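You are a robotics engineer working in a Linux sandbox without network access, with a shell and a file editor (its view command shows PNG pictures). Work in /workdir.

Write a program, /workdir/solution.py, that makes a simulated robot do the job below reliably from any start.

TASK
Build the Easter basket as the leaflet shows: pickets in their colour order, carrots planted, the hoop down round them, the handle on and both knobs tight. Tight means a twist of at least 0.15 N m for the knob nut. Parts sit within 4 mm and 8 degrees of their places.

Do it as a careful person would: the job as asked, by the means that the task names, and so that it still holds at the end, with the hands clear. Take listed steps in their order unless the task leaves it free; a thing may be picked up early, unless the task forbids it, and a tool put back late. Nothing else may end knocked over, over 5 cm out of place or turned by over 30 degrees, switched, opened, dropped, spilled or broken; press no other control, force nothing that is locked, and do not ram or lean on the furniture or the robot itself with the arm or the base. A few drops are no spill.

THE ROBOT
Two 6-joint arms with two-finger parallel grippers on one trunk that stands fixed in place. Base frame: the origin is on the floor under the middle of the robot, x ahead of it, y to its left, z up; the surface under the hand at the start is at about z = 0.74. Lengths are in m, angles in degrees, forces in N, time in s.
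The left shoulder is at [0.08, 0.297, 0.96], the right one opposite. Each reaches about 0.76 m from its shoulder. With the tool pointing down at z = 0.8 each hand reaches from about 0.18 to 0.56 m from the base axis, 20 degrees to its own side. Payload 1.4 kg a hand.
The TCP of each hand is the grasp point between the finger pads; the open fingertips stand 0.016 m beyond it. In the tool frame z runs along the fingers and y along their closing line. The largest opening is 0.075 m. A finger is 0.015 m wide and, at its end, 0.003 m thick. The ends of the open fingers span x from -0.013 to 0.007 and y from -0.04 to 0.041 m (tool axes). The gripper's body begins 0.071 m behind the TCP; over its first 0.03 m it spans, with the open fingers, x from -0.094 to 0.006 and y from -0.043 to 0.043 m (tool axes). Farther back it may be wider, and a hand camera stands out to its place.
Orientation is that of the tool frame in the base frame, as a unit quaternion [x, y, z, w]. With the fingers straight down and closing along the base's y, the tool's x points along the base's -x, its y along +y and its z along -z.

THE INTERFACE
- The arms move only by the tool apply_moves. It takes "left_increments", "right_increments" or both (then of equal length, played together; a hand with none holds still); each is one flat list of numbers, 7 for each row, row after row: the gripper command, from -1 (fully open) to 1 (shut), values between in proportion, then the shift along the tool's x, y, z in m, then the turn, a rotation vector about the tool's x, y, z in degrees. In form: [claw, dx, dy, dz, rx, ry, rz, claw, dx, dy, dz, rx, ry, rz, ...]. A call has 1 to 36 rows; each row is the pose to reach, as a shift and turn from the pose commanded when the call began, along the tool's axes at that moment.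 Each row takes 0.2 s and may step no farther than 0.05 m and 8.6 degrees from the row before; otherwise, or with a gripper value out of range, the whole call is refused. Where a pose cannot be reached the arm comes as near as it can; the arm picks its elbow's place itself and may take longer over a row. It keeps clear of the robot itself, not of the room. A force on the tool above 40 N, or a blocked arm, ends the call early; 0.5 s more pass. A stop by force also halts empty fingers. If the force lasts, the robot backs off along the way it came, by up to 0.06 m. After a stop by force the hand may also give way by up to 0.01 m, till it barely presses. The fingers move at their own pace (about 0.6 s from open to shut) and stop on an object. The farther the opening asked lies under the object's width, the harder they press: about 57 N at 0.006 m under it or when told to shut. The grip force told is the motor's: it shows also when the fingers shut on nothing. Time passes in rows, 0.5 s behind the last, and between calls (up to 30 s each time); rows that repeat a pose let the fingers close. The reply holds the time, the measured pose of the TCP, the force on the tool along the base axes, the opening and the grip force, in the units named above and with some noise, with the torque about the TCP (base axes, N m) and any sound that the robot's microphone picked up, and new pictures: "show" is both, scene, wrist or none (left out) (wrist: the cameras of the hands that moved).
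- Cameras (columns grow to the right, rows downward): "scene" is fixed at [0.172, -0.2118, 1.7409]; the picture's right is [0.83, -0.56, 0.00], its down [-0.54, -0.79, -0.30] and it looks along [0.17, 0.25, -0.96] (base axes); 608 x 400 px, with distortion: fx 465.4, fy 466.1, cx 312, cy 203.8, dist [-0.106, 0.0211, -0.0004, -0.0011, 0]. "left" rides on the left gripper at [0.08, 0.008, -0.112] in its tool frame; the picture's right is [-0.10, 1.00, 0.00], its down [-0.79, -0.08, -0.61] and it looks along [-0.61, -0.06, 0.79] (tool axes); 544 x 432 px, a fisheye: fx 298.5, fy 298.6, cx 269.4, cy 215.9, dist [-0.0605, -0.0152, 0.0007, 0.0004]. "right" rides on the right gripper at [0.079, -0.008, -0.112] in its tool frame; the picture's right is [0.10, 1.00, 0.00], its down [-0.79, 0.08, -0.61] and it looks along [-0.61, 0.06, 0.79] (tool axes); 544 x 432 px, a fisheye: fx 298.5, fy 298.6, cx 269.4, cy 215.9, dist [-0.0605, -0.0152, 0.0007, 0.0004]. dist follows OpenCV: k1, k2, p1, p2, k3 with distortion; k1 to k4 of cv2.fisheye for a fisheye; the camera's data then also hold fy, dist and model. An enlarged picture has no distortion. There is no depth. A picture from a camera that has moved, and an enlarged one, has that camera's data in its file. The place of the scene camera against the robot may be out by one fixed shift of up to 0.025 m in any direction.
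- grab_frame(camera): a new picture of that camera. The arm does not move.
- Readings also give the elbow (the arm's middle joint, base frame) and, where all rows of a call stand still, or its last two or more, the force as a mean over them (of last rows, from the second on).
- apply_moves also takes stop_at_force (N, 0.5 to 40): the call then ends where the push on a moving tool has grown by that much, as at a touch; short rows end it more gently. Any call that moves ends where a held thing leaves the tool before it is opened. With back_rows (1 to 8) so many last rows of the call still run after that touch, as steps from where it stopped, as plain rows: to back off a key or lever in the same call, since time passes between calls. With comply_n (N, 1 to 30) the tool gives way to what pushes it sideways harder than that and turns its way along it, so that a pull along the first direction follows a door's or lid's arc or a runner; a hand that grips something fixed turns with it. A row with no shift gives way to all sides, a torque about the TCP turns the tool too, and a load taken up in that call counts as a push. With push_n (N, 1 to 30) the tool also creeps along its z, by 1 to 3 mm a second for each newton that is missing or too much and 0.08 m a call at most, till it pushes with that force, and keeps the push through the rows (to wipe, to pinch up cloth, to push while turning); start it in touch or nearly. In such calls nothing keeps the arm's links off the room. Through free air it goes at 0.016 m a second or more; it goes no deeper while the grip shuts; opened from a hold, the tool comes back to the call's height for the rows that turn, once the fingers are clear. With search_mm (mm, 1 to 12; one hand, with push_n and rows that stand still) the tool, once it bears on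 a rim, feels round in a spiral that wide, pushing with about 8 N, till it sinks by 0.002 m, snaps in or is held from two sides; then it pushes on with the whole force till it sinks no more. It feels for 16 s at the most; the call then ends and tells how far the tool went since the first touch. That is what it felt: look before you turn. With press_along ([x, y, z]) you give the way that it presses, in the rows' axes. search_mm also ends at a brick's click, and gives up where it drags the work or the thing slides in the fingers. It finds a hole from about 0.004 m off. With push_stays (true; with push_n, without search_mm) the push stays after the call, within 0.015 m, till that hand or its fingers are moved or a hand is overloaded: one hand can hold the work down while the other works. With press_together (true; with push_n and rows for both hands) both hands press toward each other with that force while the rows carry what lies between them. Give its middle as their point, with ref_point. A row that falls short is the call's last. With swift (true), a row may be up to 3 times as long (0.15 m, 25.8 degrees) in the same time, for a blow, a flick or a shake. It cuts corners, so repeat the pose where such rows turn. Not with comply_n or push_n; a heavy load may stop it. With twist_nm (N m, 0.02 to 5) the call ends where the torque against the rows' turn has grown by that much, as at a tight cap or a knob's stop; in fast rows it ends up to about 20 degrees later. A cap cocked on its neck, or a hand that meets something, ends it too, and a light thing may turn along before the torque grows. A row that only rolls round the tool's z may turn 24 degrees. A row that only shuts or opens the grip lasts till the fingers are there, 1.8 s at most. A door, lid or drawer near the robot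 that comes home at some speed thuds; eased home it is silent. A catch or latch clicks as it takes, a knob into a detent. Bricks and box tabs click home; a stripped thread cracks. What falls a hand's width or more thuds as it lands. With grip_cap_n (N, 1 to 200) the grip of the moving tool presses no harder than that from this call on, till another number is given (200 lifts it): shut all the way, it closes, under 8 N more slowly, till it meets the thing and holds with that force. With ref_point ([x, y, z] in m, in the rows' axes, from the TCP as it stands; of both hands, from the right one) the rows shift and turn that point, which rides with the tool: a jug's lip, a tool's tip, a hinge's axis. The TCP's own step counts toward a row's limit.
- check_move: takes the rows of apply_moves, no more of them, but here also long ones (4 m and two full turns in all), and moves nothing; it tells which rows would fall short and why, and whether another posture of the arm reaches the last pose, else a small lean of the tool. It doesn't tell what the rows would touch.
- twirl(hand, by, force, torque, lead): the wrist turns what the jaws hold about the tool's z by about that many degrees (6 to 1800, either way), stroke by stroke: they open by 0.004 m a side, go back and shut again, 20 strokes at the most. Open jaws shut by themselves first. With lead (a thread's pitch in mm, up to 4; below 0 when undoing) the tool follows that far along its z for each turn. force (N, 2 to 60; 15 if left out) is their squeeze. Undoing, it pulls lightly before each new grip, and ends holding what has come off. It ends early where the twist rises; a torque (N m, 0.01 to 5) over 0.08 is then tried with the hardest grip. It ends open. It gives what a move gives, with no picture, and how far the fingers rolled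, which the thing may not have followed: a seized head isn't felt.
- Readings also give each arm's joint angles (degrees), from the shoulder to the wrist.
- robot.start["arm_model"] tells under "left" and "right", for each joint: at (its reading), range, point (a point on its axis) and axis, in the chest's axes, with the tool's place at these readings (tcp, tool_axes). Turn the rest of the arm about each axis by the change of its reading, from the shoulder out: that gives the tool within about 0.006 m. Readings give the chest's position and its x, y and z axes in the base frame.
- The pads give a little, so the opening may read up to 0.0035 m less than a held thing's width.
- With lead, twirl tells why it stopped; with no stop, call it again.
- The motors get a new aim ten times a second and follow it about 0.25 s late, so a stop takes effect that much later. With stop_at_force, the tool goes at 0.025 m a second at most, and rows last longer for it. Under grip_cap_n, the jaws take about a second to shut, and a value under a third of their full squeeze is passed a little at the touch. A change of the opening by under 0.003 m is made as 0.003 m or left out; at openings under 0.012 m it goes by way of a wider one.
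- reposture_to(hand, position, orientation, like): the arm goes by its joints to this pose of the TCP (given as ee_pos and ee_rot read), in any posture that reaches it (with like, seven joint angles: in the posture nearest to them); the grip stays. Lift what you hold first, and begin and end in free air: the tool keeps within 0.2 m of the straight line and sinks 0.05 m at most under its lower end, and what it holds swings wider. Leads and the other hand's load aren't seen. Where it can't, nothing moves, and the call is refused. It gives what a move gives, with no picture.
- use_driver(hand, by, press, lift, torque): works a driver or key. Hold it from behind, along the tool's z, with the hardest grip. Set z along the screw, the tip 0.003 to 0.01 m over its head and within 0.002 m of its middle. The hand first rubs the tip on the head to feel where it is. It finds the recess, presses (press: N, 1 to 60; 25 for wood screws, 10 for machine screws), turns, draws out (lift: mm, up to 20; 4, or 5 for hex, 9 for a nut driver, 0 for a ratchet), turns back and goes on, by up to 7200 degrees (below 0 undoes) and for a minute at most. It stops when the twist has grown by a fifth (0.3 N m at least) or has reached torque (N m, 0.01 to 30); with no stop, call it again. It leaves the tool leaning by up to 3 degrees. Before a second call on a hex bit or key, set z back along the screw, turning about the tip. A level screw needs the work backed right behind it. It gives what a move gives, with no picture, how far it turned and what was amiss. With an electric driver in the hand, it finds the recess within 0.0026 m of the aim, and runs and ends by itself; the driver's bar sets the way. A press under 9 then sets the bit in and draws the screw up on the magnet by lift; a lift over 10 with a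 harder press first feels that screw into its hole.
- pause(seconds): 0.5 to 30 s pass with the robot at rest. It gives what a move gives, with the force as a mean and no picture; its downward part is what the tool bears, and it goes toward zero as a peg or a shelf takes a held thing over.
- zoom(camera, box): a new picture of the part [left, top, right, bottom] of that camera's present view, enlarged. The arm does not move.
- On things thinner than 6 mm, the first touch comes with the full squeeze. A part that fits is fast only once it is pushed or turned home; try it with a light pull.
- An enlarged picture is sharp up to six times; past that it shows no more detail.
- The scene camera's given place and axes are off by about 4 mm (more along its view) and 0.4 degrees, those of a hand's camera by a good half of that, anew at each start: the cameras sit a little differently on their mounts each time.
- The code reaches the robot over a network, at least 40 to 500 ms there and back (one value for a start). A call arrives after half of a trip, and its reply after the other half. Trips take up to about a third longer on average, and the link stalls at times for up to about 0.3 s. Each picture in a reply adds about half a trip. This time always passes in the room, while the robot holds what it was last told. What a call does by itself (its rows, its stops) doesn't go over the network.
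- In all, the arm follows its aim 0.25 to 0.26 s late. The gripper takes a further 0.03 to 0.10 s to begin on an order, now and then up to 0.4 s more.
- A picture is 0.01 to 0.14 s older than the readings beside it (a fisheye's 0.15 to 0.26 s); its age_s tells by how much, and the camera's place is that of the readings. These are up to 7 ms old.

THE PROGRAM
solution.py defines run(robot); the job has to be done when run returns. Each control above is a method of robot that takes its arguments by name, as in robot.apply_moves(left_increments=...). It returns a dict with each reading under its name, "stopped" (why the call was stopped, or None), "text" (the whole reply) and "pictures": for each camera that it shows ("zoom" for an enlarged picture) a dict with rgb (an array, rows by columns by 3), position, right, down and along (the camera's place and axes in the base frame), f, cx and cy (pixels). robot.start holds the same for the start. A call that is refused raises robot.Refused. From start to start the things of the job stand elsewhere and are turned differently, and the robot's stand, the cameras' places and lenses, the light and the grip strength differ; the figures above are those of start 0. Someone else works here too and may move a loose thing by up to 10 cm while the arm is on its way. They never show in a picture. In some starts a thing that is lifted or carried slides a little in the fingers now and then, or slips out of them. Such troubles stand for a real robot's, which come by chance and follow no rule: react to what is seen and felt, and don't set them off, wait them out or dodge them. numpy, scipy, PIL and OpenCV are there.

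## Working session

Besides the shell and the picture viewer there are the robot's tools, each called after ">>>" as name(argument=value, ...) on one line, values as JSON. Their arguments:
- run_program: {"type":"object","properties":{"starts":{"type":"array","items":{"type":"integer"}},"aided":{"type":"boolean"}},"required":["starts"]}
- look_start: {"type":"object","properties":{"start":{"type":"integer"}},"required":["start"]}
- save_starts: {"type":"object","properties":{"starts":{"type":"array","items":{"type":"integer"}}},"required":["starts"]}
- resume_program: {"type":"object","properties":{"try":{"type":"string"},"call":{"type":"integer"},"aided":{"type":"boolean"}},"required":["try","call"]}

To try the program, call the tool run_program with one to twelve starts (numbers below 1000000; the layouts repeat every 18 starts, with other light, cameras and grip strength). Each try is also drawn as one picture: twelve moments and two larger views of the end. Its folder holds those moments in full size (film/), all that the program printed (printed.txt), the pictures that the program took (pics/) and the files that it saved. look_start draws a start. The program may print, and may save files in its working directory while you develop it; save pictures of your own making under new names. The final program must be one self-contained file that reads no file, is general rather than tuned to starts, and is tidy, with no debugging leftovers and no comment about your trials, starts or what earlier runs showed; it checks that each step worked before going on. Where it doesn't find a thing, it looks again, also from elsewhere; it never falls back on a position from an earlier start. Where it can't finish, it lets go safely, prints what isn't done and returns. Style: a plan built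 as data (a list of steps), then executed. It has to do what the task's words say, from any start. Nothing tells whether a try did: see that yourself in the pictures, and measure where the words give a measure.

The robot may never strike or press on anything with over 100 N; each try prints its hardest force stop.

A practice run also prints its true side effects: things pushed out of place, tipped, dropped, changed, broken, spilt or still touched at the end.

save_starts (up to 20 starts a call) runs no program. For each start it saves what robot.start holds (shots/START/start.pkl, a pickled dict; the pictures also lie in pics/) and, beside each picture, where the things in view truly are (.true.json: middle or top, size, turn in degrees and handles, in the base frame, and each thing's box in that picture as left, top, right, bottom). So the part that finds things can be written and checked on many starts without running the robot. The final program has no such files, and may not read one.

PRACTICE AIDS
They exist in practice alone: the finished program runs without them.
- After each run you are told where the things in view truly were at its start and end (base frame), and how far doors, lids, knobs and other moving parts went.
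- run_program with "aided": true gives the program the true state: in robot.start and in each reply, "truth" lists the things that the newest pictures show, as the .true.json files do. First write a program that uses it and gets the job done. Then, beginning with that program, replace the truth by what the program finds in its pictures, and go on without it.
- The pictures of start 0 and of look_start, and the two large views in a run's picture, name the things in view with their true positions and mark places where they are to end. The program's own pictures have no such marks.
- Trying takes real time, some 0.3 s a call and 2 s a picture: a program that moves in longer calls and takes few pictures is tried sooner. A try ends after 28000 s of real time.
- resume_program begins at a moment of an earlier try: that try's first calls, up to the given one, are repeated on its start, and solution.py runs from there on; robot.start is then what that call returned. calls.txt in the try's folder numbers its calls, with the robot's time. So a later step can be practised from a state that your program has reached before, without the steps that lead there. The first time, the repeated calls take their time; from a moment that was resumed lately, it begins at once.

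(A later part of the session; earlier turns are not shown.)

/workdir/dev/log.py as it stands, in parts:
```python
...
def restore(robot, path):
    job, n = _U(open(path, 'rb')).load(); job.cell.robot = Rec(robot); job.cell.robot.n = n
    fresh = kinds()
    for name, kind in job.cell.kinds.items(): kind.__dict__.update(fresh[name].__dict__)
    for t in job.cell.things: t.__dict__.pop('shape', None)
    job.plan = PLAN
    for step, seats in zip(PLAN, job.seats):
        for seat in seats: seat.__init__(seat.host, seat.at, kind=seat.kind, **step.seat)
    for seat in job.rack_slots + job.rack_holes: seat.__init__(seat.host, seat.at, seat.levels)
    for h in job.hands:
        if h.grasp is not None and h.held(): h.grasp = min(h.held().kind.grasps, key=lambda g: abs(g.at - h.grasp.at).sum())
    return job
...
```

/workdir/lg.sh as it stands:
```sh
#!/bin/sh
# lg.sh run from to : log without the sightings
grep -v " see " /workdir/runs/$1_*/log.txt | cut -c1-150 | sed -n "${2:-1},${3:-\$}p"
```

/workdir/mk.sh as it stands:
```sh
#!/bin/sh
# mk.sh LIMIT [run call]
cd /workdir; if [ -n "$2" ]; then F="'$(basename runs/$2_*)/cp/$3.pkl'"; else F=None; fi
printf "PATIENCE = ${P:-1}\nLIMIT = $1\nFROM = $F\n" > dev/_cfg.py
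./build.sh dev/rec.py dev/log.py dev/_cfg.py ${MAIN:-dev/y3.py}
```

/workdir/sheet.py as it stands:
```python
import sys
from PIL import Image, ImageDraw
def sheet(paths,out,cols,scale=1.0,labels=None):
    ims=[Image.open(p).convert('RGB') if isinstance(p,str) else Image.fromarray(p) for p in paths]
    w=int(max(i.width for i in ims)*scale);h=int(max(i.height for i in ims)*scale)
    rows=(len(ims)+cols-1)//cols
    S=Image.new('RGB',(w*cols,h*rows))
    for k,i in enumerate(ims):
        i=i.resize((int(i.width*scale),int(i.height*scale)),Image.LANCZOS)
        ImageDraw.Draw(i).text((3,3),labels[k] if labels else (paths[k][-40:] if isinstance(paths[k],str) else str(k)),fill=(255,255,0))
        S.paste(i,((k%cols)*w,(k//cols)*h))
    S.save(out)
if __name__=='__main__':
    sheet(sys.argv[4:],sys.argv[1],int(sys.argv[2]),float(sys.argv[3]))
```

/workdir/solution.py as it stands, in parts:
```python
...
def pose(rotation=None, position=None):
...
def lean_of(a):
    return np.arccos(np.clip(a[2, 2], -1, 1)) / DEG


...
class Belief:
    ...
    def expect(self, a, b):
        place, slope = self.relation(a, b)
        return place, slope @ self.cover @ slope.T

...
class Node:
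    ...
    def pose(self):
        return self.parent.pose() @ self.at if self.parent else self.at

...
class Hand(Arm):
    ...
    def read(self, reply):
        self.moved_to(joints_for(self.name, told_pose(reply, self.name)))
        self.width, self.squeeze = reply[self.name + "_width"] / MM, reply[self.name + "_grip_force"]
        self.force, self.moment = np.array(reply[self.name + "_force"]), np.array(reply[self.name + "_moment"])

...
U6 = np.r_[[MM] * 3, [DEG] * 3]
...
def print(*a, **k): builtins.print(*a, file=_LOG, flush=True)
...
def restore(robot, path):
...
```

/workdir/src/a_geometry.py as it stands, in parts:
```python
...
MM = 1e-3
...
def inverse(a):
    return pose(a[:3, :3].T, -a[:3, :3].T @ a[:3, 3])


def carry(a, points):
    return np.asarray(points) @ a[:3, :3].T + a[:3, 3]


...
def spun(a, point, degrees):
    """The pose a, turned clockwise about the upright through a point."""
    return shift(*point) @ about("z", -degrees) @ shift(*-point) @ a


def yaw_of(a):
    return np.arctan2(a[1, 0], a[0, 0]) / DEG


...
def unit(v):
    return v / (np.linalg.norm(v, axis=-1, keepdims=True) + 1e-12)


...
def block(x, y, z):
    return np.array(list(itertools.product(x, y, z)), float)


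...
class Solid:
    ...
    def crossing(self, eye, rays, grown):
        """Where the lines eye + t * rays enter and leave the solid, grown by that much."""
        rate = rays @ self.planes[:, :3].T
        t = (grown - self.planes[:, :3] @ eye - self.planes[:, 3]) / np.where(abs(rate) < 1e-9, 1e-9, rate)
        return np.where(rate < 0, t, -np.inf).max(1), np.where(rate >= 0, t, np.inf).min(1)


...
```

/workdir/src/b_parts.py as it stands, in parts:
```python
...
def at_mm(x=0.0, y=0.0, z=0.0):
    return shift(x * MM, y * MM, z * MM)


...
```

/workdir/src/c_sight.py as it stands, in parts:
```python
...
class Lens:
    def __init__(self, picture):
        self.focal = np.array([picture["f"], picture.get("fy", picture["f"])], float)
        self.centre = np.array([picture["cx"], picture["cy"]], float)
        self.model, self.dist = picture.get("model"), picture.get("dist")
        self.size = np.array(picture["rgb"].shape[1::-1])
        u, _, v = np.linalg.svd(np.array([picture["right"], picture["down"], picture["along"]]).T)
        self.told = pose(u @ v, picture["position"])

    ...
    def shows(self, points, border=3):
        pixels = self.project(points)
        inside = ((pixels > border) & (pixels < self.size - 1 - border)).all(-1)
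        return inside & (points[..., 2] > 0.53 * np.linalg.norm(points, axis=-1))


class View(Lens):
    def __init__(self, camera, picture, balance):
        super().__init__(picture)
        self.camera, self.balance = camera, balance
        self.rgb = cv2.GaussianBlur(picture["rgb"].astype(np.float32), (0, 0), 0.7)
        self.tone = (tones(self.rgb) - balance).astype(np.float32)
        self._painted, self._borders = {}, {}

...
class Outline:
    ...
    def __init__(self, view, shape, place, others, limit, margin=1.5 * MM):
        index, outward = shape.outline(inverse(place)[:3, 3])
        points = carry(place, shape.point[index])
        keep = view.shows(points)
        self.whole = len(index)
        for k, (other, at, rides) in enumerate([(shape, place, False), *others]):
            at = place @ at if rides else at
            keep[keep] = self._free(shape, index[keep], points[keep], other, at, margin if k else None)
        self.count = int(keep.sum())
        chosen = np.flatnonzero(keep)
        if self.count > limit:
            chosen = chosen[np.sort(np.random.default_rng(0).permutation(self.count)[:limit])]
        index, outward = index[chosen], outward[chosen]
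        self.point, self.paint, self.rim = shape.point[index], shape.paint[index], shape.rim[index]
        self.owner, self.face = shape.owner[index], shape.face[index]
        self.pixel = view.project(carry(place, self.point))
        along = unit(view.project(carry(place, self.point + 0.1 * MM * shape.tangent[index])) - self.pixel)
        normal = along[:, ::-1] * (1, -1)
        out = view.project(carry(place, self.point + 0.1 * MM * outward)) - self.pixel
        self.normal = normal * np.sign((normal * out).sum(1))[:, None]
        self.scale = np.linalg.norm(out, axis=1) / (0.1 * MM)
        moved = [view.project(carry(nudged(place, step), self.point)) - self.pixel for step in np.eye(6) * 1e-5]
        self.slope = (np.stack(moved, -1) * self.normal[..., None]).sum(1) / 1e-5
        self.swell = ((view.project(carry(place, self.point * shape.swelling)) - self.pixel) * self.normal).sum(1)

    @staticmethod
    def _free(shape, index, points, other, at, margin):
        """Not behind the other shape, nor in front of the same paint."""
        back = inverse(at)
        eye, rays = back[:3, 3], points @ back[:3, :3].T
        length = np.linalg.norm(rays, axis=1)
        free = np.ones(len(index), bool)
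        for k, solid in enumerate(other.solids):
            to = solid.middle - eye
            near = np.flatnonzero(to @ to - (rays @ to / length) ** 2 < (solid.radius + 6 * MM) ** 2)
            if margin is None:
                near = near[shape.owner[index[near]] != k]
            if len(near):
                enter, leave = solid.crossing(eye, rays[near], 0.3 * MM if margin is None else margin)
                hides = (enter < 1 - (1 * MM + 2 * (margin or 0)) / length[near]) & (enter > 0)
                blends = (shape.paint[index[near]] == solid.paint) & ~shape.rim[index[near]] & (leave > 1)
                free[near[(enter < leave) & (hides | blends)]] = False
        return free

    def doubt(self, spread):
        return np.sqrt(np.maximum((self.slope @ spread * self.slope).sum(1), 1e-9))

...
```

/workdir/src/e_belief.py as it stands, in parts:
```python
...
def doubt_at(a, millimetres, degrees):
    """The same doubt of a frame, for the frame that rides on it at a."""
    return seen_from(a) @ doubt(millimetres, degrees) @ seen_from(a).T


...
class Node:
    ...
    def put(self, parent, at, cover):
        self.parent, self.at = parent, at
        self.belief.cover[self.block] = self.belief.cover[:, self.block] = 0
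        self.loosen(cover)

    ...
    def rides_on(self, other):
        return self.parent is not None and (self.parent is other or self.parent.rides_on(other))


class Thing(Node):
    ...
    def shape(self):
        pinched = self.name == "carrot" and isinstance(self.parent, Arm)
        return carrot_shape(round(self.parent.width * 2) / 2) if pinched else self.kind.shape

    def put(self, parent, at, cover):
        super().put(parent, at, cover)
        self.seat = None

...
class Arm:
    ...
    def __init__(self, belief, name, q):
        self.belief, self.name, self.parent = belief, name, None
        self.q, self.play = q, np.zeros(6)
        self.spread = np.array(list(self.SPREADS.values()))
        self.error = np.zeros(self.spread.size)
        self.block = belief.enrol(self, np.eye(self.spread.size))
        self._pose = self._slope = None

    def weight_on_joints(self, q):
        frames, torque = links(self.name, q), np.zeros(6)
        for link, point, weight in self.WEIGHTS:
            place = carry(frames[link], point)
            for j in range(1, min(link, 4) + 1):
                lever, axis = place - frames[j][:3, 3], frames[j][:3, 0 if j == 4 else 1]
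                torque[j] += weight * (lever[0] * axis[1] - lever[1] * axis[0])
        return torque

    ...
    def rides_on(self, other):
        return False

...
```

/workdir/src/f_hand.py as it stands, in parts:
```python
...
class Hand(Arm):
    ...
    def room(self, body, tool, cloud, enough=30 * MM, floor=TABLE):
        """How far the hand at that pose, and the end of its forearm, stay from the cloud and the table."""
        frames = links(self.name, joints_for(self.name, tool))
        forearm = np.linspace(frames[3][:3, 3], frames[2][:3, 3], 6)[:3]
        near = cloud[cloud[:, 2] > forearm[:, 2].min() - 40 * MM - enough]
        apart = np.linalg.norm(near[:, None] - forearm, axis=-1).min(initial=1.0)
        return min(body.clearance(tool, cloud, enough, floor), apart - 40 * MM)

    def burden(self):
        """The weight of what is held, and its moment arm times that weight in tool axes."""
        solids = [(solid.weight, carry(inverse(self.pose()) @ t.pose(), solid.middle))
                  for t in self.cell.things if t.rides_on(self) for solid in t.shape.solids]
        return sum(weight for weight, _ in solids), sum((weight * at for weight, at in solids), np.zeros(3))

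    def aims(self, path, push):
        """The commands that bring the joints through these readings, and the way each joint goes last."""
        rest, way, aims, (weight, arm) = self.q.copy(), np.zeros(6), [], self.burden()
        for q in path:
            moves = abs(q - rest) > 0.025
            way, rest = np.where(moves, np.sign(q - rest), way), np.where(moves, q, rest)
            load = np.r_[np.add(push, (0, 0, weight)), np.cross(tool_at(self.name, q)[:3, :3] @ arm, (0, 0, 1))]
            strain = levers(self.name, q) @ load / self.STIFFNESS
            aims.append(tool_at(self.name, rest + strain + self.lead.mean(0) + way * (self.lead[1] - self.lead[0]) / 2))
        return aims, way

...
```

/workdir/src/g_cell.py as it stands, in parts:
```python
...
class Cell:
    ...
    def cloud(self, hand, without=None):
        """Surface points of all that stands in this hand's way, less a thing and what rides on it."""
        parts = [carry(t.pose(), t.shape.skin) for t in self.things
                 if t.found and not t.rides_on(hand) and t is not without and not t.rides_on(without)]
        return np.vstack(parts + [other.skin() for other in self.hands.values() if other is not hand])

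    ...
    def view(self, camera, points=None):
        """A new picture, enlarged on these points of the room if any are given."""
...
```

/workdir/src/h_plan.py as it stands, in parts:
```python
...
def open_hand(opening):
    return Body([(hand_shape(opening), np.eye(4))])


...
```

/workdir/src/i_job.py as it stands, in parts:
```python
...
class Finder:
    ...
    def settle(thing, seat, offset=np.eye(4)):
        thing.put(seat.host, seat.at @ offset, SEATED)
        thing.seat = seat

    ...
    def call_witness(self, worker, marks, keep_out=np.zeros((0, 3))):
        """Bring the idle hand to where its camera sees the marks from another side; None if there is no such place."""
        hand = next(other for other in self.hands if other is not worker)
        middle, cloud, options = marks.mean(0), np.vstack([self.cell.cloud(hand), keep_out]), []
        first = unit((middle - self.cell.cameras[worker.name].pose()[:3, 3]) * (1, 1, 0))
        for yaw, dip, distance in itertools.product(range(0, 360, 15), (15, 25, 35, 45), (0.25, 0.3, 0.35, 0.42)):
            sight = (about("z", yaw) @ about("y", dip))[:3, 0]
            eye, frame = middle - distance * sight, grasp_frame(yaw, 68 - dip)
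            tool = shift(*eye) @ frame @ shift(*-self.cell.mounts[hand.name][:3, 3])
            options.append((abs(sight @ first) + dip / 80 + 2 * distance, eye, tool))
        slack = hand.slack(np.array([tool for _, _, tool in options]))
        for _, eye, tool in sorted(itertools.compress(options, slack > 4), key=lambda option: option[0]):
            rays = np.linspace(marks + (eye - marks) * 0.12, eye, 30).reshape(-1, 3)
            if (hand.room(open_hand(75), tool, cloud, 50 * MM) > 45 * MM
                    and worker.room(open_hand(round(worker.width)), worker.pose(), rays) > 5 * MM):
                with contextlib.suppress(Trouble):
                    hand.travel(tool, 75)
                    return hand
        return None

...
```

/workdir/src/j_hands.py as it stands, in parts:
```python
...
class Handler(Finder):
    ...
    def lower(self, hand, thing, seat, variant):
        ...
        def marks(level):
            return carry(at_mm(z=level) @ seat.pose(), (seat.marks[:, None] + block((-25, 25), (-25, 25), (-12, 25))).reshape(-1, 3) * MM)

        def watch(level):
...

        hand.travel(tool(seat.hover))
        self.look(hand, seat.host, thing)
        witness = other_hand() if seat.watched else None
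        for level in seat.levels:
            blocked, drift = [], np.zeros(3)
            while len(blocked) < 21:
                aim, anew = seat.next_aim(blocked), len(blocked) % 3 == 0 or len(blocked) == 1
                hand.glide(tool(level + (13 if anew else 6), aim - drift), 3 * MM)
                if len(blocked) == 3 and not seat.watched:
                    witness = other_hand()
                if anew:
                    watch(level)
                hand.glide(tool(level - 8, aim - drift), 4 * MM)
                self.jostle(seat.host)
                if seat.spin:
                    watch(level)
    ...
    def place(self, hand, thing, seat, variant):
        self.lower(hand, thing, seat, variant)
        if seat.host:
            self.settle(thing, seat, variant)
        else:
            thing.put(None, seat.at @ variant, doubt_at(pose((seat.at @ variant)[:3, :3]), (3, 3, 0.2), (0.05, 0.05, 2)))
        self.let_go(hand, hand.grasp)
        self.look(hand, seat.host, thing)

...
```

```bash
cd /workdir; ./lg.sh 034 | sed 's/  */ /g' | cut -c1-130 | head -60
```

```text
CHECKPOINT 323 fitted 13 real 0
== TAKE right knob nut tilt 5 [ 0.363 -0.156 0.739]
[324] t548 l travel [0.25 0.45 1. ] err [ 0.5 -0.6 0. -0. 0. 0.3] F [-0.7 -1.3 -0.8] M [ 0.04 -0.02 0.01] w 74.5 0.1
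[325] t556 r travel [ 0.359 -0.155 0.794] err [ 1.7 1.9 2.9 -0.5 -0.1 -0.1] F [-4. -1.6 0.6] M [0.03 0.05 0.02] w 41.2 0.0
[327] t557 r glide z54.0 err [ 2.1 0.2 1.1 -0.4 -0.2 -0. ] F [ 2.7 1. -1.2] M [0.01 0.05 0.07] w 41.2 0.0
[329] t559 r glide z37.0 err [-0.1 0.9 -0.1 -0.2 -0.2 -0.1] F [1.5 0.6 1.6] M [0.02 0.06 0.01] w 41.2 0.0
[331] t561 r glide z19.1 err [-2.9 -1.1 -1.4 0.2 0.4 -0.1] F [-1.8 0.1 0. ] M [-0.03 0.03 -0.05] w 41.2 0.0
[333] t562 r glide z19.1 err [ 1.6 0.4 0.4 -0.2 -0.2 0.1] F [-1.1 -1.6 -1.8] M [ 0.02 -0.05 0.02] w 41.2 0.1
[334] t564 r grip 0 F [ 0.3 -0.2 -1.2] M [ 0. -0.02 0.01] w 25.8 56.8
[335] t565 r glide z33.8 err [ 1.1 0.6 0.5 -0.2 -0.2 0. ] F [-0.9 -0.1 -1.6] M [ 0.01 -0.04 0. ] w 25.8 56.9
== LOWER right knob nut base [ 0.369 -0.086 0.879]
[337] t574 r travel [ 0.368 -0.085 0.923] err [-0.8 -2.3 0.2 -0.1 -0.3 0.1] F [-1.2 -1.3 0.9] M [-0.1 0.02 -0.05] w 25.8 56.8
[339] t581 l travel [0.413 0.111 0.975] err [-0.7 0.9 -1.4 0.2 0.3 0.1] F [-2.8 0.3 -0.3] M [0.07 0.06 0.02] w 74.5 0.0
[340] t582 r glide z180.2 err [-0. 0.6 -1.1 -0. 0.1 0.2] F [-2.1 -2.1 -0.3] M [0.02 0.08 0.04] w 25.8 57.3
[343] t585 r glide z159.4 err [-0.1 0.7 10. 0.1 -0. 0.1] F [ 3.4 3.9 10.6] M [-0.19 0.34 -0.02] w 25.8 57.0
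 BLOCKED 1 [ 0.1 -0.7 -0. ] aim [-0.1 0.4 -0. ]
[346] t587 r glide z180.2 err [ 0.6 0.7 1. 0.6 0. -0.1] F [-0.1 -0.2 -2. ] M [-0.04 -0.05 0.03] w 25.8 56.9
[349] t590 r glide z159.0 err [0.6 0.3 9.2 0.3 0.6 0.2] F [3.1 2.9 9.8] M [-0.26 0.35 -0.04] w 25.8 57.1
 BLOCKED 2 [-0.9 -1. -0. ] aim [-0.1 0.5 -0. ]
[352] t591 r glide z173.0 err [ 0.2 -1.7 -3.6 -0.1 0.5 -0.1] F [-1. -0.5 -2. ] M [ 0.01 -0.1 -0.02] w 25.8 57.5
[353] t592 r glide z159.0 err [ 0.5 -0.2 9.8 0.3 0.5 -0.1] F [1.8 0.8 9.1] M [0.01 0.06 0.03] w 25.8 56.6
 BLOCKED 3 [-0.2 0.3 0. ] aim [ 0.5 0.1 -0. ]
[356] t595 r glide z180.0 err [ 0. -0.6 1.1 0.2 0.2 0. ] F [-1.4 -0.2 -2.5] M [ 0.03 -0.08 0.05] w 25.8 56.8
[359] t597 r glide z159.1 err [ 1.6 0.7 12.5 0.7 0.3 -0.1] F [-0.1 1.6 12. ] M [-0.02 0.02 0.01] w 25.8 56.9
 BLOCKED 4 [ 1.8 -0.8 0. ] aim [ 0.6 0.3 -0. ]
[362] t599 r glide z173.1 err [-1.8 -1.7 -0.5 -0.4 0.2 0.1] F [-4.4 -2.5 -1.6] M [-0.02 -0.03 0.01] w 25.8 57.1
[363] t600 r glide z159.1 err [ 0.1 -1.2 10.1 0. 0.4 0. ] F [0.8 1.2 7.8] M [-0.2 0.17 0.02] w 25.8 56.8
 BLOCKED 5 [-1. 0.6 0. ] aim [ 0.7 0.1 -0. ]
[366] t602 r glide z173.1 err [-1.1 -2.3 -3.7 -0.4 0.5 0.2] F [-4.5 -3.9 -2.6] M [ 0. -0.2 0.02] w 25.8 56.5
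[367] t603 r glide z159.1 err [-0.5 -1.8 9.5 -0.3 0.5 0.1] F [-0.7 1. 8.9] M [ 0.11 -0.26 0.02] w 25.8 57.7
 BLOCKED 6 [ 0. -0.5 0. ] aim [ 0.7 0.1 -0. ]
[370] t606 r glide z179.9 err [ 0.8 0.6 0.5 0.2 0.2 -0.4] F [-0.4 -1.1 -2.2] M [ 0. -0.11 0. ] w 25.8 56.9
[373] t608 r glide z158.9 err [ 2.4 1.9 12.4 0.8 0.1 0. ] F [ 2.3 2.2 11.9] M [-0.07 0.04 0.02] w 25.8 56.8
 BLOCKED 7 [ 3.5 -1.1 -0. ] aim [ 0.7 0.3 -0. ]
[376] t610 r glide z172.9 err [-1. -0.3 0.1 -0.2 0.1 -0.1] F [ 0.7 0.7 -1.1] M [-0.01 0.01 0.01] w 25.8 57.0
[377] t611 r glide z158.9 err [-0.3 -0.5 9.7 -0.1 0.2 -0. ] F [-0.2 0.5 8.4] M [-0.28 0.24 0.06] w 25.8 56.7
 BLOCKED 8 [-0.2 -0.5 0. ] aim [ 0.7 0.3 -0. ]
[380] t613 r glide z172.9 err [-1.1 -1.3 -3.9 -0.5 0.4 -0.1] F [ 0.1 -0.6 -4.3] M [-0.08 -0.12 -0.01] w 25.8 57.4
[381] t614 r glide z158.9 err [-0.7 -1.2 8.9 -0.2 0.4 0. ] F [ 2. 2.2 10.2] M [-0.04 0.06 0.03] w 25.8 56.5
 BLOCKED 9 [ 0.1 -0.4 0. ] aim [0.8 0.3 0. ]
[384] t617 r glide z179.8 err [-0. 0.2 0.5 0. -0. -0.3] F [-0.4 -1.1 -2.1] M [ 0.01 -0.07 0.03] w 25.8 56.8
[387] t619 r glide z159.0 err [ 1.2 1. 11.8 0.8 -0.1 -0.3] F [0.5 0.7 9. ] M [0.04 0.04 0.04] w 25.8 57.0
 BLOCKED 10 [3. 1.5 0. ] aim [0.9 0.5 0. ]
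[390] t621 r glide z173.0 err [-2.2 -1.9 -0.7 -0.2 0.1 -0. ] F [-4.9 -2. -0.9] M [-0.04 -0.09 0.01] w 25.8 56.8
[391] t622 r glide z159.0 err [-1. -1.1 9.3 0.1 0.1 0. ] F [0.2 0.2 8. ] M [-0.06 0.2 0.06] w 25.8 56.9
 BLOCKED 11 [-0.4 0.2 0. ] aim [0.9 0.5 0. ]
[394] t624 r glide z172.8 err [-3. -3.5 -2.7 -0.9 0.3 -0.1] F [-0.2 -2.4 -2.5] M [-0.02 -0.01 0.05] w 25.8 56.7
[395] t626 r glide z158.8 err [-2.7 -2.6 9.3 -0.5 0.4 0.3] F [ 0.7 -0.4 9.7] M [0.14 0.03 0.06] w 25.8 56.9
 BLOCKED 12 [0. 0.2 0. ] aim [ 0.8 0.4 -0. ]
[398] t628 r glide z179.9 err [ 1.4 -0.1 0.8 0.1 0.3 -0.1] F [-0.4 0.5 -2.8] M [-0.04 -0.12 0.07] w 25.8 57.2
[401] t631 r glide z159.0 err [ 2.7 0.7 11.7 0.5 0.5 -0.2] F [ 2. 3.2 11.5] M [-0.08 0.02 -0.02] w 25.8 57.1
 BLOCKED 13 [ 2.9 -0.9 0. ] aim [0.9 0.6 0. ]
[404] t632 r glide z172.9 err [-0.5 -1.2 0.5 -0.1 0.4 -0.1] F [ 2.6 0.5 -0.7] M [-0.08 0.01 0.06] w 25.8 56.9
[405] t634 r glide z158.9 err [ 0.8 0.7 12.2 0.7 -0. -0.1] F [ 1.8 1.1 10.5] M [0.02 0. 0.03] w 25.8 56.7
 BLOCKED 14 [2.7 2.1 0. ] aim [ 0.9 0.4 -0. ]
[408] t635 r glide z173.0 err [-2.8 -3.1 0.3 -0.5 0.1 0.1] F [-4. -2.6 -1.1] M [-0.03 -0.05 -0.04] w 25.8 57.1
[409] t637 r glide z159.0 err [-0.3 -0.6 12.1 0.4 0. 0.2] F [ 1.3 1.8 11.1] M [0.01 0.02 0.05] w 25.8 56.6
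 BLOCKED 15 [ 0.1 2.3 -0. ] aim [1. 0.4 0. ]
[412] t639 r glide z180.0 err [-1. -0.4 -0.9 -0. -0. -0.2] F [-3.1 -1.8 -1.9] M [ 0.02 -0.06 -0.03] w 25.8 57.0
[415] t642 r glide z159.0 err [ 0.5 1.2 12.3 0.4 0. -0.2] F [ 1.7 1.7 11.3] M [-0.03 0.01 0.03] w 25.8 57.2
```

```bash
cd /workdir && grep " see " runs/034_*/log.txt | sed 's/  */ /g' | sed -n 1,200p | awk -F'[][]' '$2>=336 && $2<=352' | cut -c1-110; grep " see " runs/033_*/log.txt | grep base | sed 's/  */ /g' | awk -F'[][]' '$2>=286 && $2<=323' | cut -c1-110; python3 sheet.py v/a.png 4 0.6 runs/034*/ov/34[1245].jpg
```

```text
 [336] see r knob nut share 1.00/1.00 n 49 moved [-0.4 0.3 1.1 -0.1 0.1 -0. ]
 [338] see r base share 0.92/0.92 n 177 moved [-0.9 -1.5 -0.6 -0.1 0.2 -0.1]
 [338] see r knob nut share 1.00/1.00 n 49 moved [-0.2 -0.2 -0.4 -0. 0.2 0. ]
 [338] see r picket rack share 0.99/0.99 n 77 moved [ 1. -0.3 -0.4 -0. 0. -0.2]
 [338] see r carrot rack share 1.00/1.00 n 33 moved [ 0.1 0. 0.2 0. 0. -0. ]
 [341] see l knob nut share 0.89/0.89 n 38 moved [ 0.2 -0.5 -2.6 -0.3 0.1 0. ]
 [342] see r base share 0.86/0.86 n 37 moved [ 0.9 1.6 1.4 0.1 -0.2 0.4]
 [342] see r knob nut share 1.00/1.00 n 49 moved [-0. 0.1 0.2 -0.1 -0. -0. ]
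 [344] see l knob nut share 1.00/1.00 n 18 moved [-0. 0.1 0.1 0. -0. -0. ]
 [345] see r base share 0.82/0.82 n 34 moved [ 0.3 0.1 0.9 -0. -0.1 0.3]
 [345] see r knob nut share 1.00/1.00 n 49 moved [0. 0.1 0.2 0. 0.1 0. ]
 [347] see l knob nut share 0.98/0.98 n 35 moved [-0.2 -0.2 -0.8 0.1 0.6 0. ]
 [348] see r base share 0.81/0.83 n 42 moved [-2.3 2.4 1. 0.2 -0. 0.4]
 [348] see r base share 0.81/0.85 n 42 moved [-2.3 2.4 1.1 0.1 -0. 0.4]
 [348] see r knob nut share 1.00/1.00 n 49 moved [0.1 0.1 0.3 0. 0. 0. ]
 [350] see l knob nut share 0.99/0.99 n 17 moved [ 0. 0.3 0.5 0.1 -0. -0. ]
 [351] see r base share 0.83/0.83 n 33 moved [-0.9 -1.2 0.3 -0.1 0. -0.3]
 [351] see r knob nut share 1.00/1.00 n 49 moved [-0. 0. 0.1 0. 0. 0. ]
 [286] see r base share 0.94/0.96 n 273 moved [-0.2 -0.3 -0.4 0.2 0.2 -0.1]
 [288] see r base share 0.93/0.96 n 279 moved [-0.9 0.7 -0.7 -0.1 0.1 0. ]
 [290] see r base share 0.93/0.97 n 280 moved [-0.2 0.4 0.1 -0. -0.1 0.1]
 [293] see r base share 0.91/0.95 n 253 moved [-0.2 0.4 -0.7 -0. 0.4 -0.1]
 [295] see r base share 0.90/0.91 n 255 moved [ 0.2 -0.5 0.1 -0.2 -0. 0. ]
 [300] see r base share 0.90/0.92 n 276 moved [-18.5 9.8 -0.5 0.2 0.3 -1.2]
 [302] see r base share 0.94/0.95 n 266 moved [-0.1 -1.2 1.4 -0.1 0.2 0. ]
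 [304] see r base share 0.94/0.94 n 270 moved [ 0.2 -0. 0.7 0.1 0. 0.1]
 [306] see r base share 0.94/0.94 n 271 moved [-0.3 -0.3 0.6 0.1 0.1 0. ]
 [308] see r base share 0.93/0.93 n 239 moved [-0.1 -0.1 0.2 0.1 0.1 -0.1]
 [311] see r base share 0.92/0.92 n 261 moved [-1.1 -0.1 -1. 0.2 0.2 -0.1]
 [313] see r base share 0.75/0.75 n 20 moved [ 0.6 1.3 0.4 0.2 -0.1 0. ]
 [316] see l base share 0.92/0.95 n 238 moved [-0.9 -0.7 0.9 -0.5 0.3 -0.1]
 [317] see r base share 0.72/0.72 n 21 moved [ 0.6 -0.3 0.2 -0.1 -0.1 0.1]
 [323] see r base share 0.91/0.91 n 65 moved [ 0.2 -1.4 -0.5 -0.4 -0.2 -0.4]
```

View /workdir/v/a.png

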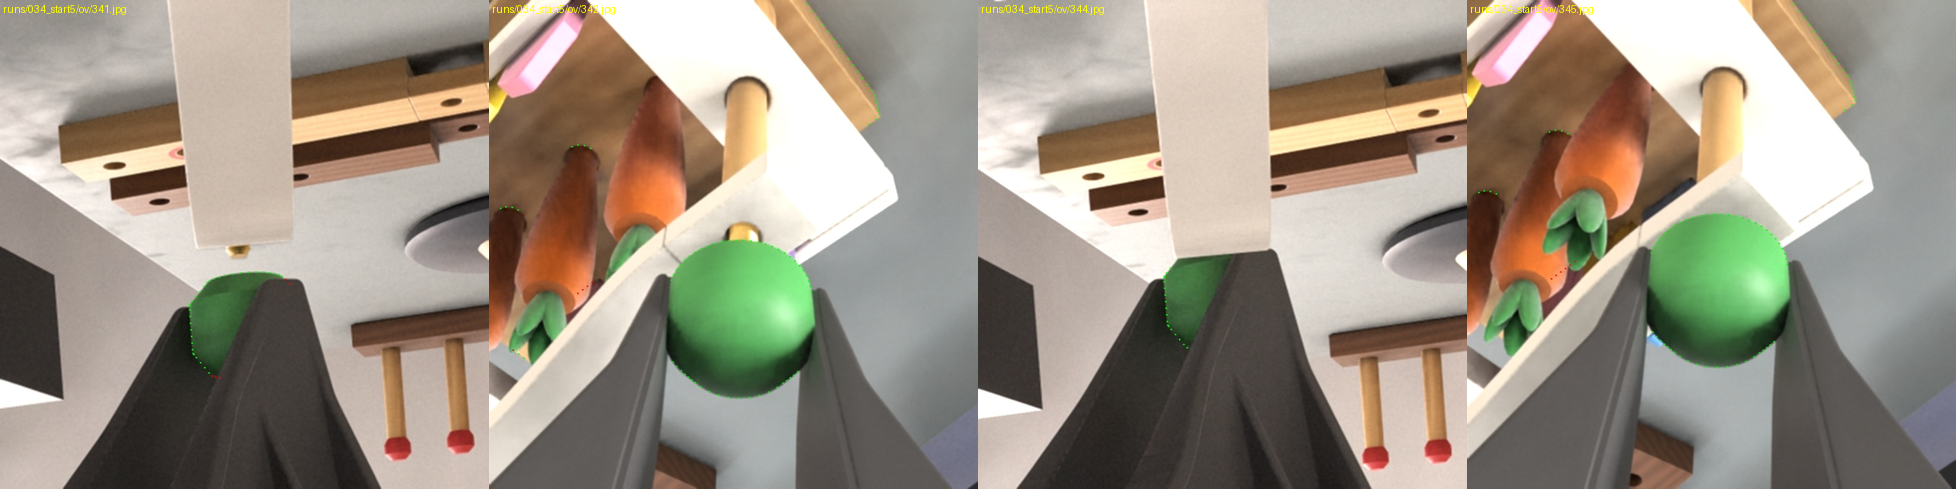

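```bash
cd /workdir && cat dev/replay.py dev/dv.py | head -70; cat > dev/q1.py <<'EOF'
import sys, os; os.makedirs('/tmp/q', exist_ok=True); os.chdir('/tmp/q')
exec(open('/workdir/solution.py').read())
class R: start = {}; Refused = Exception
for f in sys.argv[1:]:
    job = restore(R, '/workdir/runs/' + f); b = job.base
    builtins.print(f, b.pose()[:3, 3], 'lean', lean_of(b.pose()), (np.sqrt(np.diag(job.cell.belief.expect(None, b)[1])) / U6).round(2))
    for h in job.hands: builtins.print(h.name, h.error.reshape(-1, 6).round(1).tolist())
EOF
python3 dev/q1.py 033_start5/cp/283.pkl 033_start5/cp/323.pkl
```

```text
"""replay.py NNN [until]: run solution.py on the recorded replies of that run (in /tmp/rp)"""
import sys,glob,pickle,os,shutil
d=glob.glob(f'/workdir/runs/{sys.argv[1]}_*')[0]; f=open(d+'/rec.pkl','rb'); until=int(sys.argv[2]) if len(sys.argv)>2 else 10**9
w='/tmp/rp/'+os.path.basename(d); shutil.rmtree(w,ignore_errors=True); os.makedirs(w); os.chdir(w)
G={'__name__':'sol'}; exec(compile(open('/workdir/solution.py').read(),'solution.py','exec'),G)
import types; m=types.ModuleType('sol'); m.__dict__.update(G); sys.modules['sol']=m
class R:
    class Refused(Exception): pass
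    start=pickle.load(f)[2]; n=0
    def __getattr__(s,name):
        def call(**kw):
            s.n+=1
            try: m,k,r=pickle.load(f)
            except EOFError: raise G['Enough']
            if m!=name or s.n>until: print('diverged at',s.n,name,m); raise G['Enough']
            return r
        return call
G['checkpoint']=lambda job:None
os.system=None
G['run'](R())
import glob,pickle,json,sys,time
for f in sorted(glob.glob('/workdir/src/[a-y]_*.py')): exec(compile(open(f).read(),f,'exec'),globals())
from PIL import Image
sys.path.insert(0,"/workdir"); from sheet import sheet
np.set_printoptions(precision=4,suppress=True,linewidth=170)
def xload(run): return [l for l in pickle.load(open(run+'/log.pkl','rb')) if l[0]=='pic']
def rd(r,h): return pose(Rotation.from_quat(r[h+'_ee_rot']).as_matrix(),r[h+'_ee_pos'])
def cam_spread(place,dp,da):
    """covariance of object nudges from a camera error dp (m), da (deg) about a point 0.13 ahead"""
    J=np.array([gap(place,shift(0,0,.13)@nudged(np.eye(4),e*1e-5)@shift(0,0,-.13)@place)/1e-5 for e in np.eye(6)]).T
    return J@np.diag([dp]*3+[da*DEG]*3)**2@J.T
def draw(view,items,k=2,gain=1.25):
    im=cv2.resize(np.clip(view.rgb*gain,0,255).astype(np.uint8),None,fx=k,fy=k,interpolation=cv2.INTER_CUBIC)
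    for sh,place,oth,col in items:
        o=Outline(view,sh,place,oth,5000)
        for p in o.pixel: cv2.circle(im,tuple((((p+.5)*k-.5)*16).round().astype(int).tolist()),10,col,-1,cv2.LINE_AA,4)
    return im
def recs(run):
    out=[];f=open(f'/workdir/runs/{run}/rec.pkl','rb')
    while True:
        try: out.append(pickle.load(f))
        except EOFError: return out
def jac(h,q):
    L=links(h,q);ax=[2,1,1,1,0,2];p=L[-1][:3,3]
    return np.array([np.r_[np.cross(L[j][:3,ax[j]],p-L[j][:3,3]),L[j][:3,ax[j]]] for j in range(6)]).T
def history(run,h):
    R=recs(run);aim=told_pose(R[0][2],h);out=[]
    for n,(m,kw,r) in enumerate(R):
        path=[]
        if m=='apply_moves' and h+'_increments' in kw:
            rows=np.array(kw[h+'_increments']).reshape(-1,7)
            path=[joints_for(h,nudged(aim,np.r_[w[1:4],w[4:]*DEG])) for w in rows]
            aim=nudged(aim,np.r_[rows[-1,1:4],rows[-1,4:]*DEG])
        if h+'_ee_pos' in r and h+'_force' in r:
            q=joints_for(h,told_pose(r,h));tau=jac(h,q).T@np.r_[r[h+'_force'],r[h+'_moment']]
            out.append(dict(n=n,q=q,c=joints_for(h,aim),tau=tau,path=path,t=r['clock'],r=r,m=m,kw=kw))
    return out
import resource; resource.setrlimit(resource.RLIMIT_AS,(3<<30,3<<30))
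033_start5/cp/283.pkl [0.416 0.04  0.741] lean 0.13966564993429562 [3.65 3.27 0.1  0.03 0.03 0.37]
left [[-0.3, 0.4, -0.1, -0.6, 0.2, 0.2], [0.1, 0.7, 0.2, -0.7, -0.9, -0.0], [0.0, 0.1, -0.2, 0.3, 0.3, 0.0], [-0.1, -0.9, -0.2, -0.1, 0.3, -0.0], [0.2, -0.3, -0.3, 0.6, -2.7, 0.0], [-0.3, 0.3, -0.3, -1.0, -0.4, -0.2], [0.2, -0.2, -0.1, -0.9, 0.9, 0.1], [-0.6, -0.1, -0.2, 0.6, -0.0, 0.2]]
right [[-0.5, -0.1, -0.2, -0.9, 0.3, 0.9], [0.1, 0.7, 0.2, -0.8, -1.1, -0.0], [0.0, 0.3, -0.2, 0.9, 0.2, 0.0], [0.2, -0.2, 0.1, -0.3, 0.1, 0.1], [-1.3, -0.9, -0.2, -0.8, -0.8, 0.0], [0.2, 0.8, -0.1, 0.4, -0.4, -0.1], [0.6, -0.3, -0.2, -0.1, -0.0, -0.1], [0.1, -0.2, 0.5, 0.0, 0.5, 0.6]]
033_start5/cp/323.pkl [ 0.39  -0.011  0.74 ] lean 0.08966067142337446 [2.14 2.27 0.11 0.04 0.04 0.31]
left [[-0.2, 0.5, -0.0, -0.6, 0.2, 0.2], [0.1, 0.5, 0.1, -0.7, -0.9, -0.1], [0.0, 0.1, -0.3, 0.5, 0.3, 0.0], [-0.1, -1.0, -0.2, -0.1, 0.3, -0.0], [1.0, 1.0, 0.0, 0.7, -2.5, 0.0], [-0.9, 0.4, -0.1, -0.8, -0.5, -0.1], [0.3, -0.2, 0.7, -0.7, 0.9, 0.2], [-0.9, -0.0, 0.5, -0.3, 1.3, 0.4]]
right [[-0.2, -0.2, 0.3, -1.2, 0.2, 0.9], [0.1, 0.5, 0.2, -0.1, -0.3, 0.0], [0.0, 0.6, -0.1, 0.5, 0.1, 0.0], [0.1, -0.9, -0.2, -0.9, -0.3, -0.0], [0.3, 0.5, 0.9, -0.6, -1.7, 0.0], [0.9, 0.6, -0.6, 0.4, -0.4, -0.4], [1.5, -0.4, -1.2, -0.2, 0.4, 0.0], [-0.7, -0.6, 0.9, -1.3, 0.2, -0.5]]
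```

```bash
cd /workdir && python3 - <<'EOF'
import sys; sys.path.insert(0,'dev'); from ed import sub
sub('dev/log.py', '''        for seat in seats: seat.__init__(seat.host, seat.at, kind=seat.kind, **step.seat)
''', '''        for (_, at), seat in zip(step.parts, seats):
            dz = at[2] * MM - seat.at[2, 3]; seat.at[2, 3] += dz
            seat.__init__(seat.host, seat.at, kind=seat.kind, **step.seat)
            if abs(dz) > 1e-6 and seat in job.fitted: job.settle(job.fitted[seat], seat)
''')
sub('dev/log.py', '''    for h in job.hands:
        if h.grasp''', '''    for h in job.hands:
        h.load = h.burden()
        if h.grasp''')
s = open('src/c_sight.py').read()
a, b = s.index('        keep = view.shows(points)'), s.index('        self.count = int(keep.sum())')
s = s[:a] + '''        keep, behind = view.shows(points), np.full((2, len(index)), np.inf)
        self.whole = len(index)
        for k, (other, at, rides) in enumerate([(shape, place, False), *others]):
            rows = np.flatnonzero(keep)
            keep[rows], depths = self._sights(shape, index[rows], points[rows], other, place @ at if rides else at, margin if k else None)
            behind[:, rows] = np.minimum(behind[:, rows], depths)
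        keep &= shape.rim[index] | (behind[0] <= behind[1])
''' + s[b:]
a, b = s.index('    def _free('), s.index('    def doubt(')
s = s[:a] + '''    def _sights(shape, index, points, other, at, margin):
        """Which samples the other shape leaves in sight, and how far behind each it shows another paint, and the same."""
        back = inverse(at)
        eye, rays = back[:3, 3], points @ back[:3, :3].T
        length = np.linalg.norm(rays, axis=1)
        free, depths = np.ones(len(index), bool), np.full((2, len(index)), np.inf)
        for k, solid in enumerate(other.solids):
            to = solid.middle - eye
            near = np.flatnonzero(to @ to - (rays @ to / length) ** 2 < (solid.radius + 6 * MM) ** 2)
            if margin is None:
                near = near[shape.owner[index[near]] != k]
            if len(near):
                enter, leave = solid.crossing(eye, rays[near], 0.3 * MM if margin is None else margin)
                free[near[(enter < leave) & (enter < 1 - (1 * MM + 2 * (margin or 0)) / length[near]) & (enter > 0)]] = False
                same = (shape.paint[index[near]] == solid.paint).astype(int)
                met = (enter < leave) & (np.where(same, leave, enter) > 1)
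                depths[same, near] = np.minimum(depths[same, near], np.where(met, enter, np.inf))
        return free, depths

''' + s[b:]
open('src/c_sight.py', 'w').write(s)

sub('e', '''        self.q, self.play = q, np.zeros(6)
        self.spread''', '''        self.q, self.play, self.load = q, np.zeros(6), (np.zeros(3), 0.0)
        self.spread''')
sub('e', "for link, point, weight in self.WEIGHTS:", "for link, point, weight in (*self.WEIGHTS, (6, *self.load)):")
sub('f', '''        """The weight of what is held, and its moment arm times that weight in tool axes."""
        solids = [(solid.weight, carry(inverse(self.pose()) @ t.pose(), solid.middle))
                  for t in self.cell.things if t.rides_on(self) for solid in t.shape.solids]
        return sum(weight for weight, _ in solids), sum((weight * at for weight, at in solids), np.zeros(3))
''', '''        """Where in tool axes the weight of what is held acts, and that weight."""
        solids = [(solid.weight, carry(inverse(self.pose()) @ t.pose(), solid.middle))
                  for t in self.cell.things if t.rides_on(self) for solid in t.shape.solids]
        total = sum(weight for weight, _ in solids)
        return sum((weight / total * at for weight, at in solids), np.zeros(3)), total
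''')
sub('f', '''        rest, way, aims, (weight, arm) = self.q.copy(), np.zeros(6), [], self.burden()
''', '''        self.load = middle, weight = self.burden()
        rest, way, aims = self.q.copy(), np.zeros(6), []
''')
sub('f', "@ arm, (0, 0, 1))]", "@ middle, (0, 0, weight))]")
sub('i', '''        first = unit((middle''', '''        things = cKDTree(self.cell.cloud(worker))
        first = unit((middle''')
sub('i', '''            rays = np.linspace(marks + (eye - marks) * 0.12, eye, 30).reshape(-1, 3)
            if (hand.room(open_hand(75), tool, cloud, 50 * MM) > 45 * MM
''', '''            rays = np.linspace(marks + (eye - marks) * 0.12, middle + (eye - middle) * 0.5, 30).reshape(-1, 3)
            if (hand.room(open_hand(75), tool, cloud, 50 * MM) > 45 * MM and things.query(rays)[0].min() > 12 * MM
''')
sub('j', '''            return carry(at_mm(z=level) @ seat.pose(), (seat.marks[:, None] + block((-25, 25), (-25, 25), (-12, 25))).reshape(-1, 3) * MM)
''', '''            around = block((-25, 25), (-25, 25), (-12 - 70 * seat.watched, 25))
            return carry(at_mm(z=level) @ seat.pose(), (seat.marks[:, None] + around).reshape(-1, 3) * MM)
''')
sub('j', "(13 if anew else 6)", "(13 if anew else 8)")
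sub('j', '''            thing.put(None, seat.at @ variant, doubt_at(pose((seat.at @ variant)[:3, :3]), (3, 3, 0.2), (0.05, 0.05, 2)))
''', '''            miss = seat.at @ variant @ inverse(thing.pose())
            at = spun(seat.at @ variant, seat.at[:3, 3], yaw_of(miss))
            at[:2, 3] = thing.pose()[:2, 3]
            thing.put(None, at, doubt_at(pose(at[:3, :3]), (5, 5, 0.2), (0.05, 0.05, 3)))
''')
EOF
./mk.sh 99 033 323
```

```text
(no output)
```

>>> resume_program(try="033_start5", call=323)

```text
start 5: the program ran to its end; ended at 1066 s after 314 calls; force stops 0; side effects: none; picture: runs/035_start5/film.png
truly, at the start (base frame, m): basket base middle [0.408, 0.045, 0.816], turned 169.0 degrees; pink picket middle [0.416, 0.228, 0.791], turned -91.0 degrees; yellow picket middle [0.371, 0.177, 0.791], turned -91.0 degrees; blue picket middle [0.328, 0.23, 0.791], turned -91.0 degrees; lilac picket middle [0.46, 0.228, 0.791], turned -91.0 degrees; lilac picket middle [0.415, 0.176, 0.791], turned -91.0 degrees; blue picket middle [0.372, 0.229, 0.791], turned -91.0 degrees; yellow picket middle [0.327, 0.178, 0.791], turned -91.0 degrees; pink picket middle [0.459, 0.176, 0.791], turned -91.0 degrees; felt carrot middle [0.256, 0.259, 0.798], turned -92.0 degrees; felt carrot middle [0.254, 0.203, 0.798], turned -92.0 degrees; felt carrot middle [0.253, 0.147, 0.798], turned -92.0 degrees; basket hoop middle [0.458, -0.19, 0.747], turned 99.0 degrees; basket handle middle [0.216, -0.117, 0.757], turned 104.0 degrees; knob nut middle [0.272, 0.023, 0.752], turned -2.0 degrees; knob nut middle [0.349, -0.157, 0.752], turned -155.0 degrees
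truly, at the end (base frame, m): basket base middle [0.373, -0.007, 0.816], turned -117.0 degrees; pink picket middle [0.388, -0.067, 0.791], turned 63.0 degrees; yellow picket middle [0.342, 0.027, 0.791], turned 63.0 degrees; blue picket middle [0.418, -0.012, 0.791], turned 63.0 degrees; lilac picket middle [0.432, 0.015, 0.791], turned 63.0 degrees; lilac picket middle [0.313, -0.029, 0.791], turned 63.0 degrees; blue picket middle [0.327, -0.001, 0.791], turned 63.0 degrees; yellow picket middle [0.402, -0.039, 0.791], turned 63.0 degrees; pink picket middle [0.356, 0.054, 0.791], turned 63.0 degrees; felt carrot middle [0.352, -0.036, 0.797], turned -106.0 degrees; felt carrot middle [0.371, -0.001, 0.798], turned -118.0 degrees; felt carrot middle [0.391, 0.028, 0.798], turned 78.0 degrees; basket hoop middle [0.373, -0.006, 0.811], turned 63.0 degrees; basket handle middle [0.372, -0.007, 0.892], turned 63.0 degrees; knob nut middle [0.408, 0.063, 0.894], turned 35.0 degrees; knob nut middle [0.337, -0.076, 0.894], turned -96.0 degrees
fitted 15 calls 637 real 699 busy 671
```

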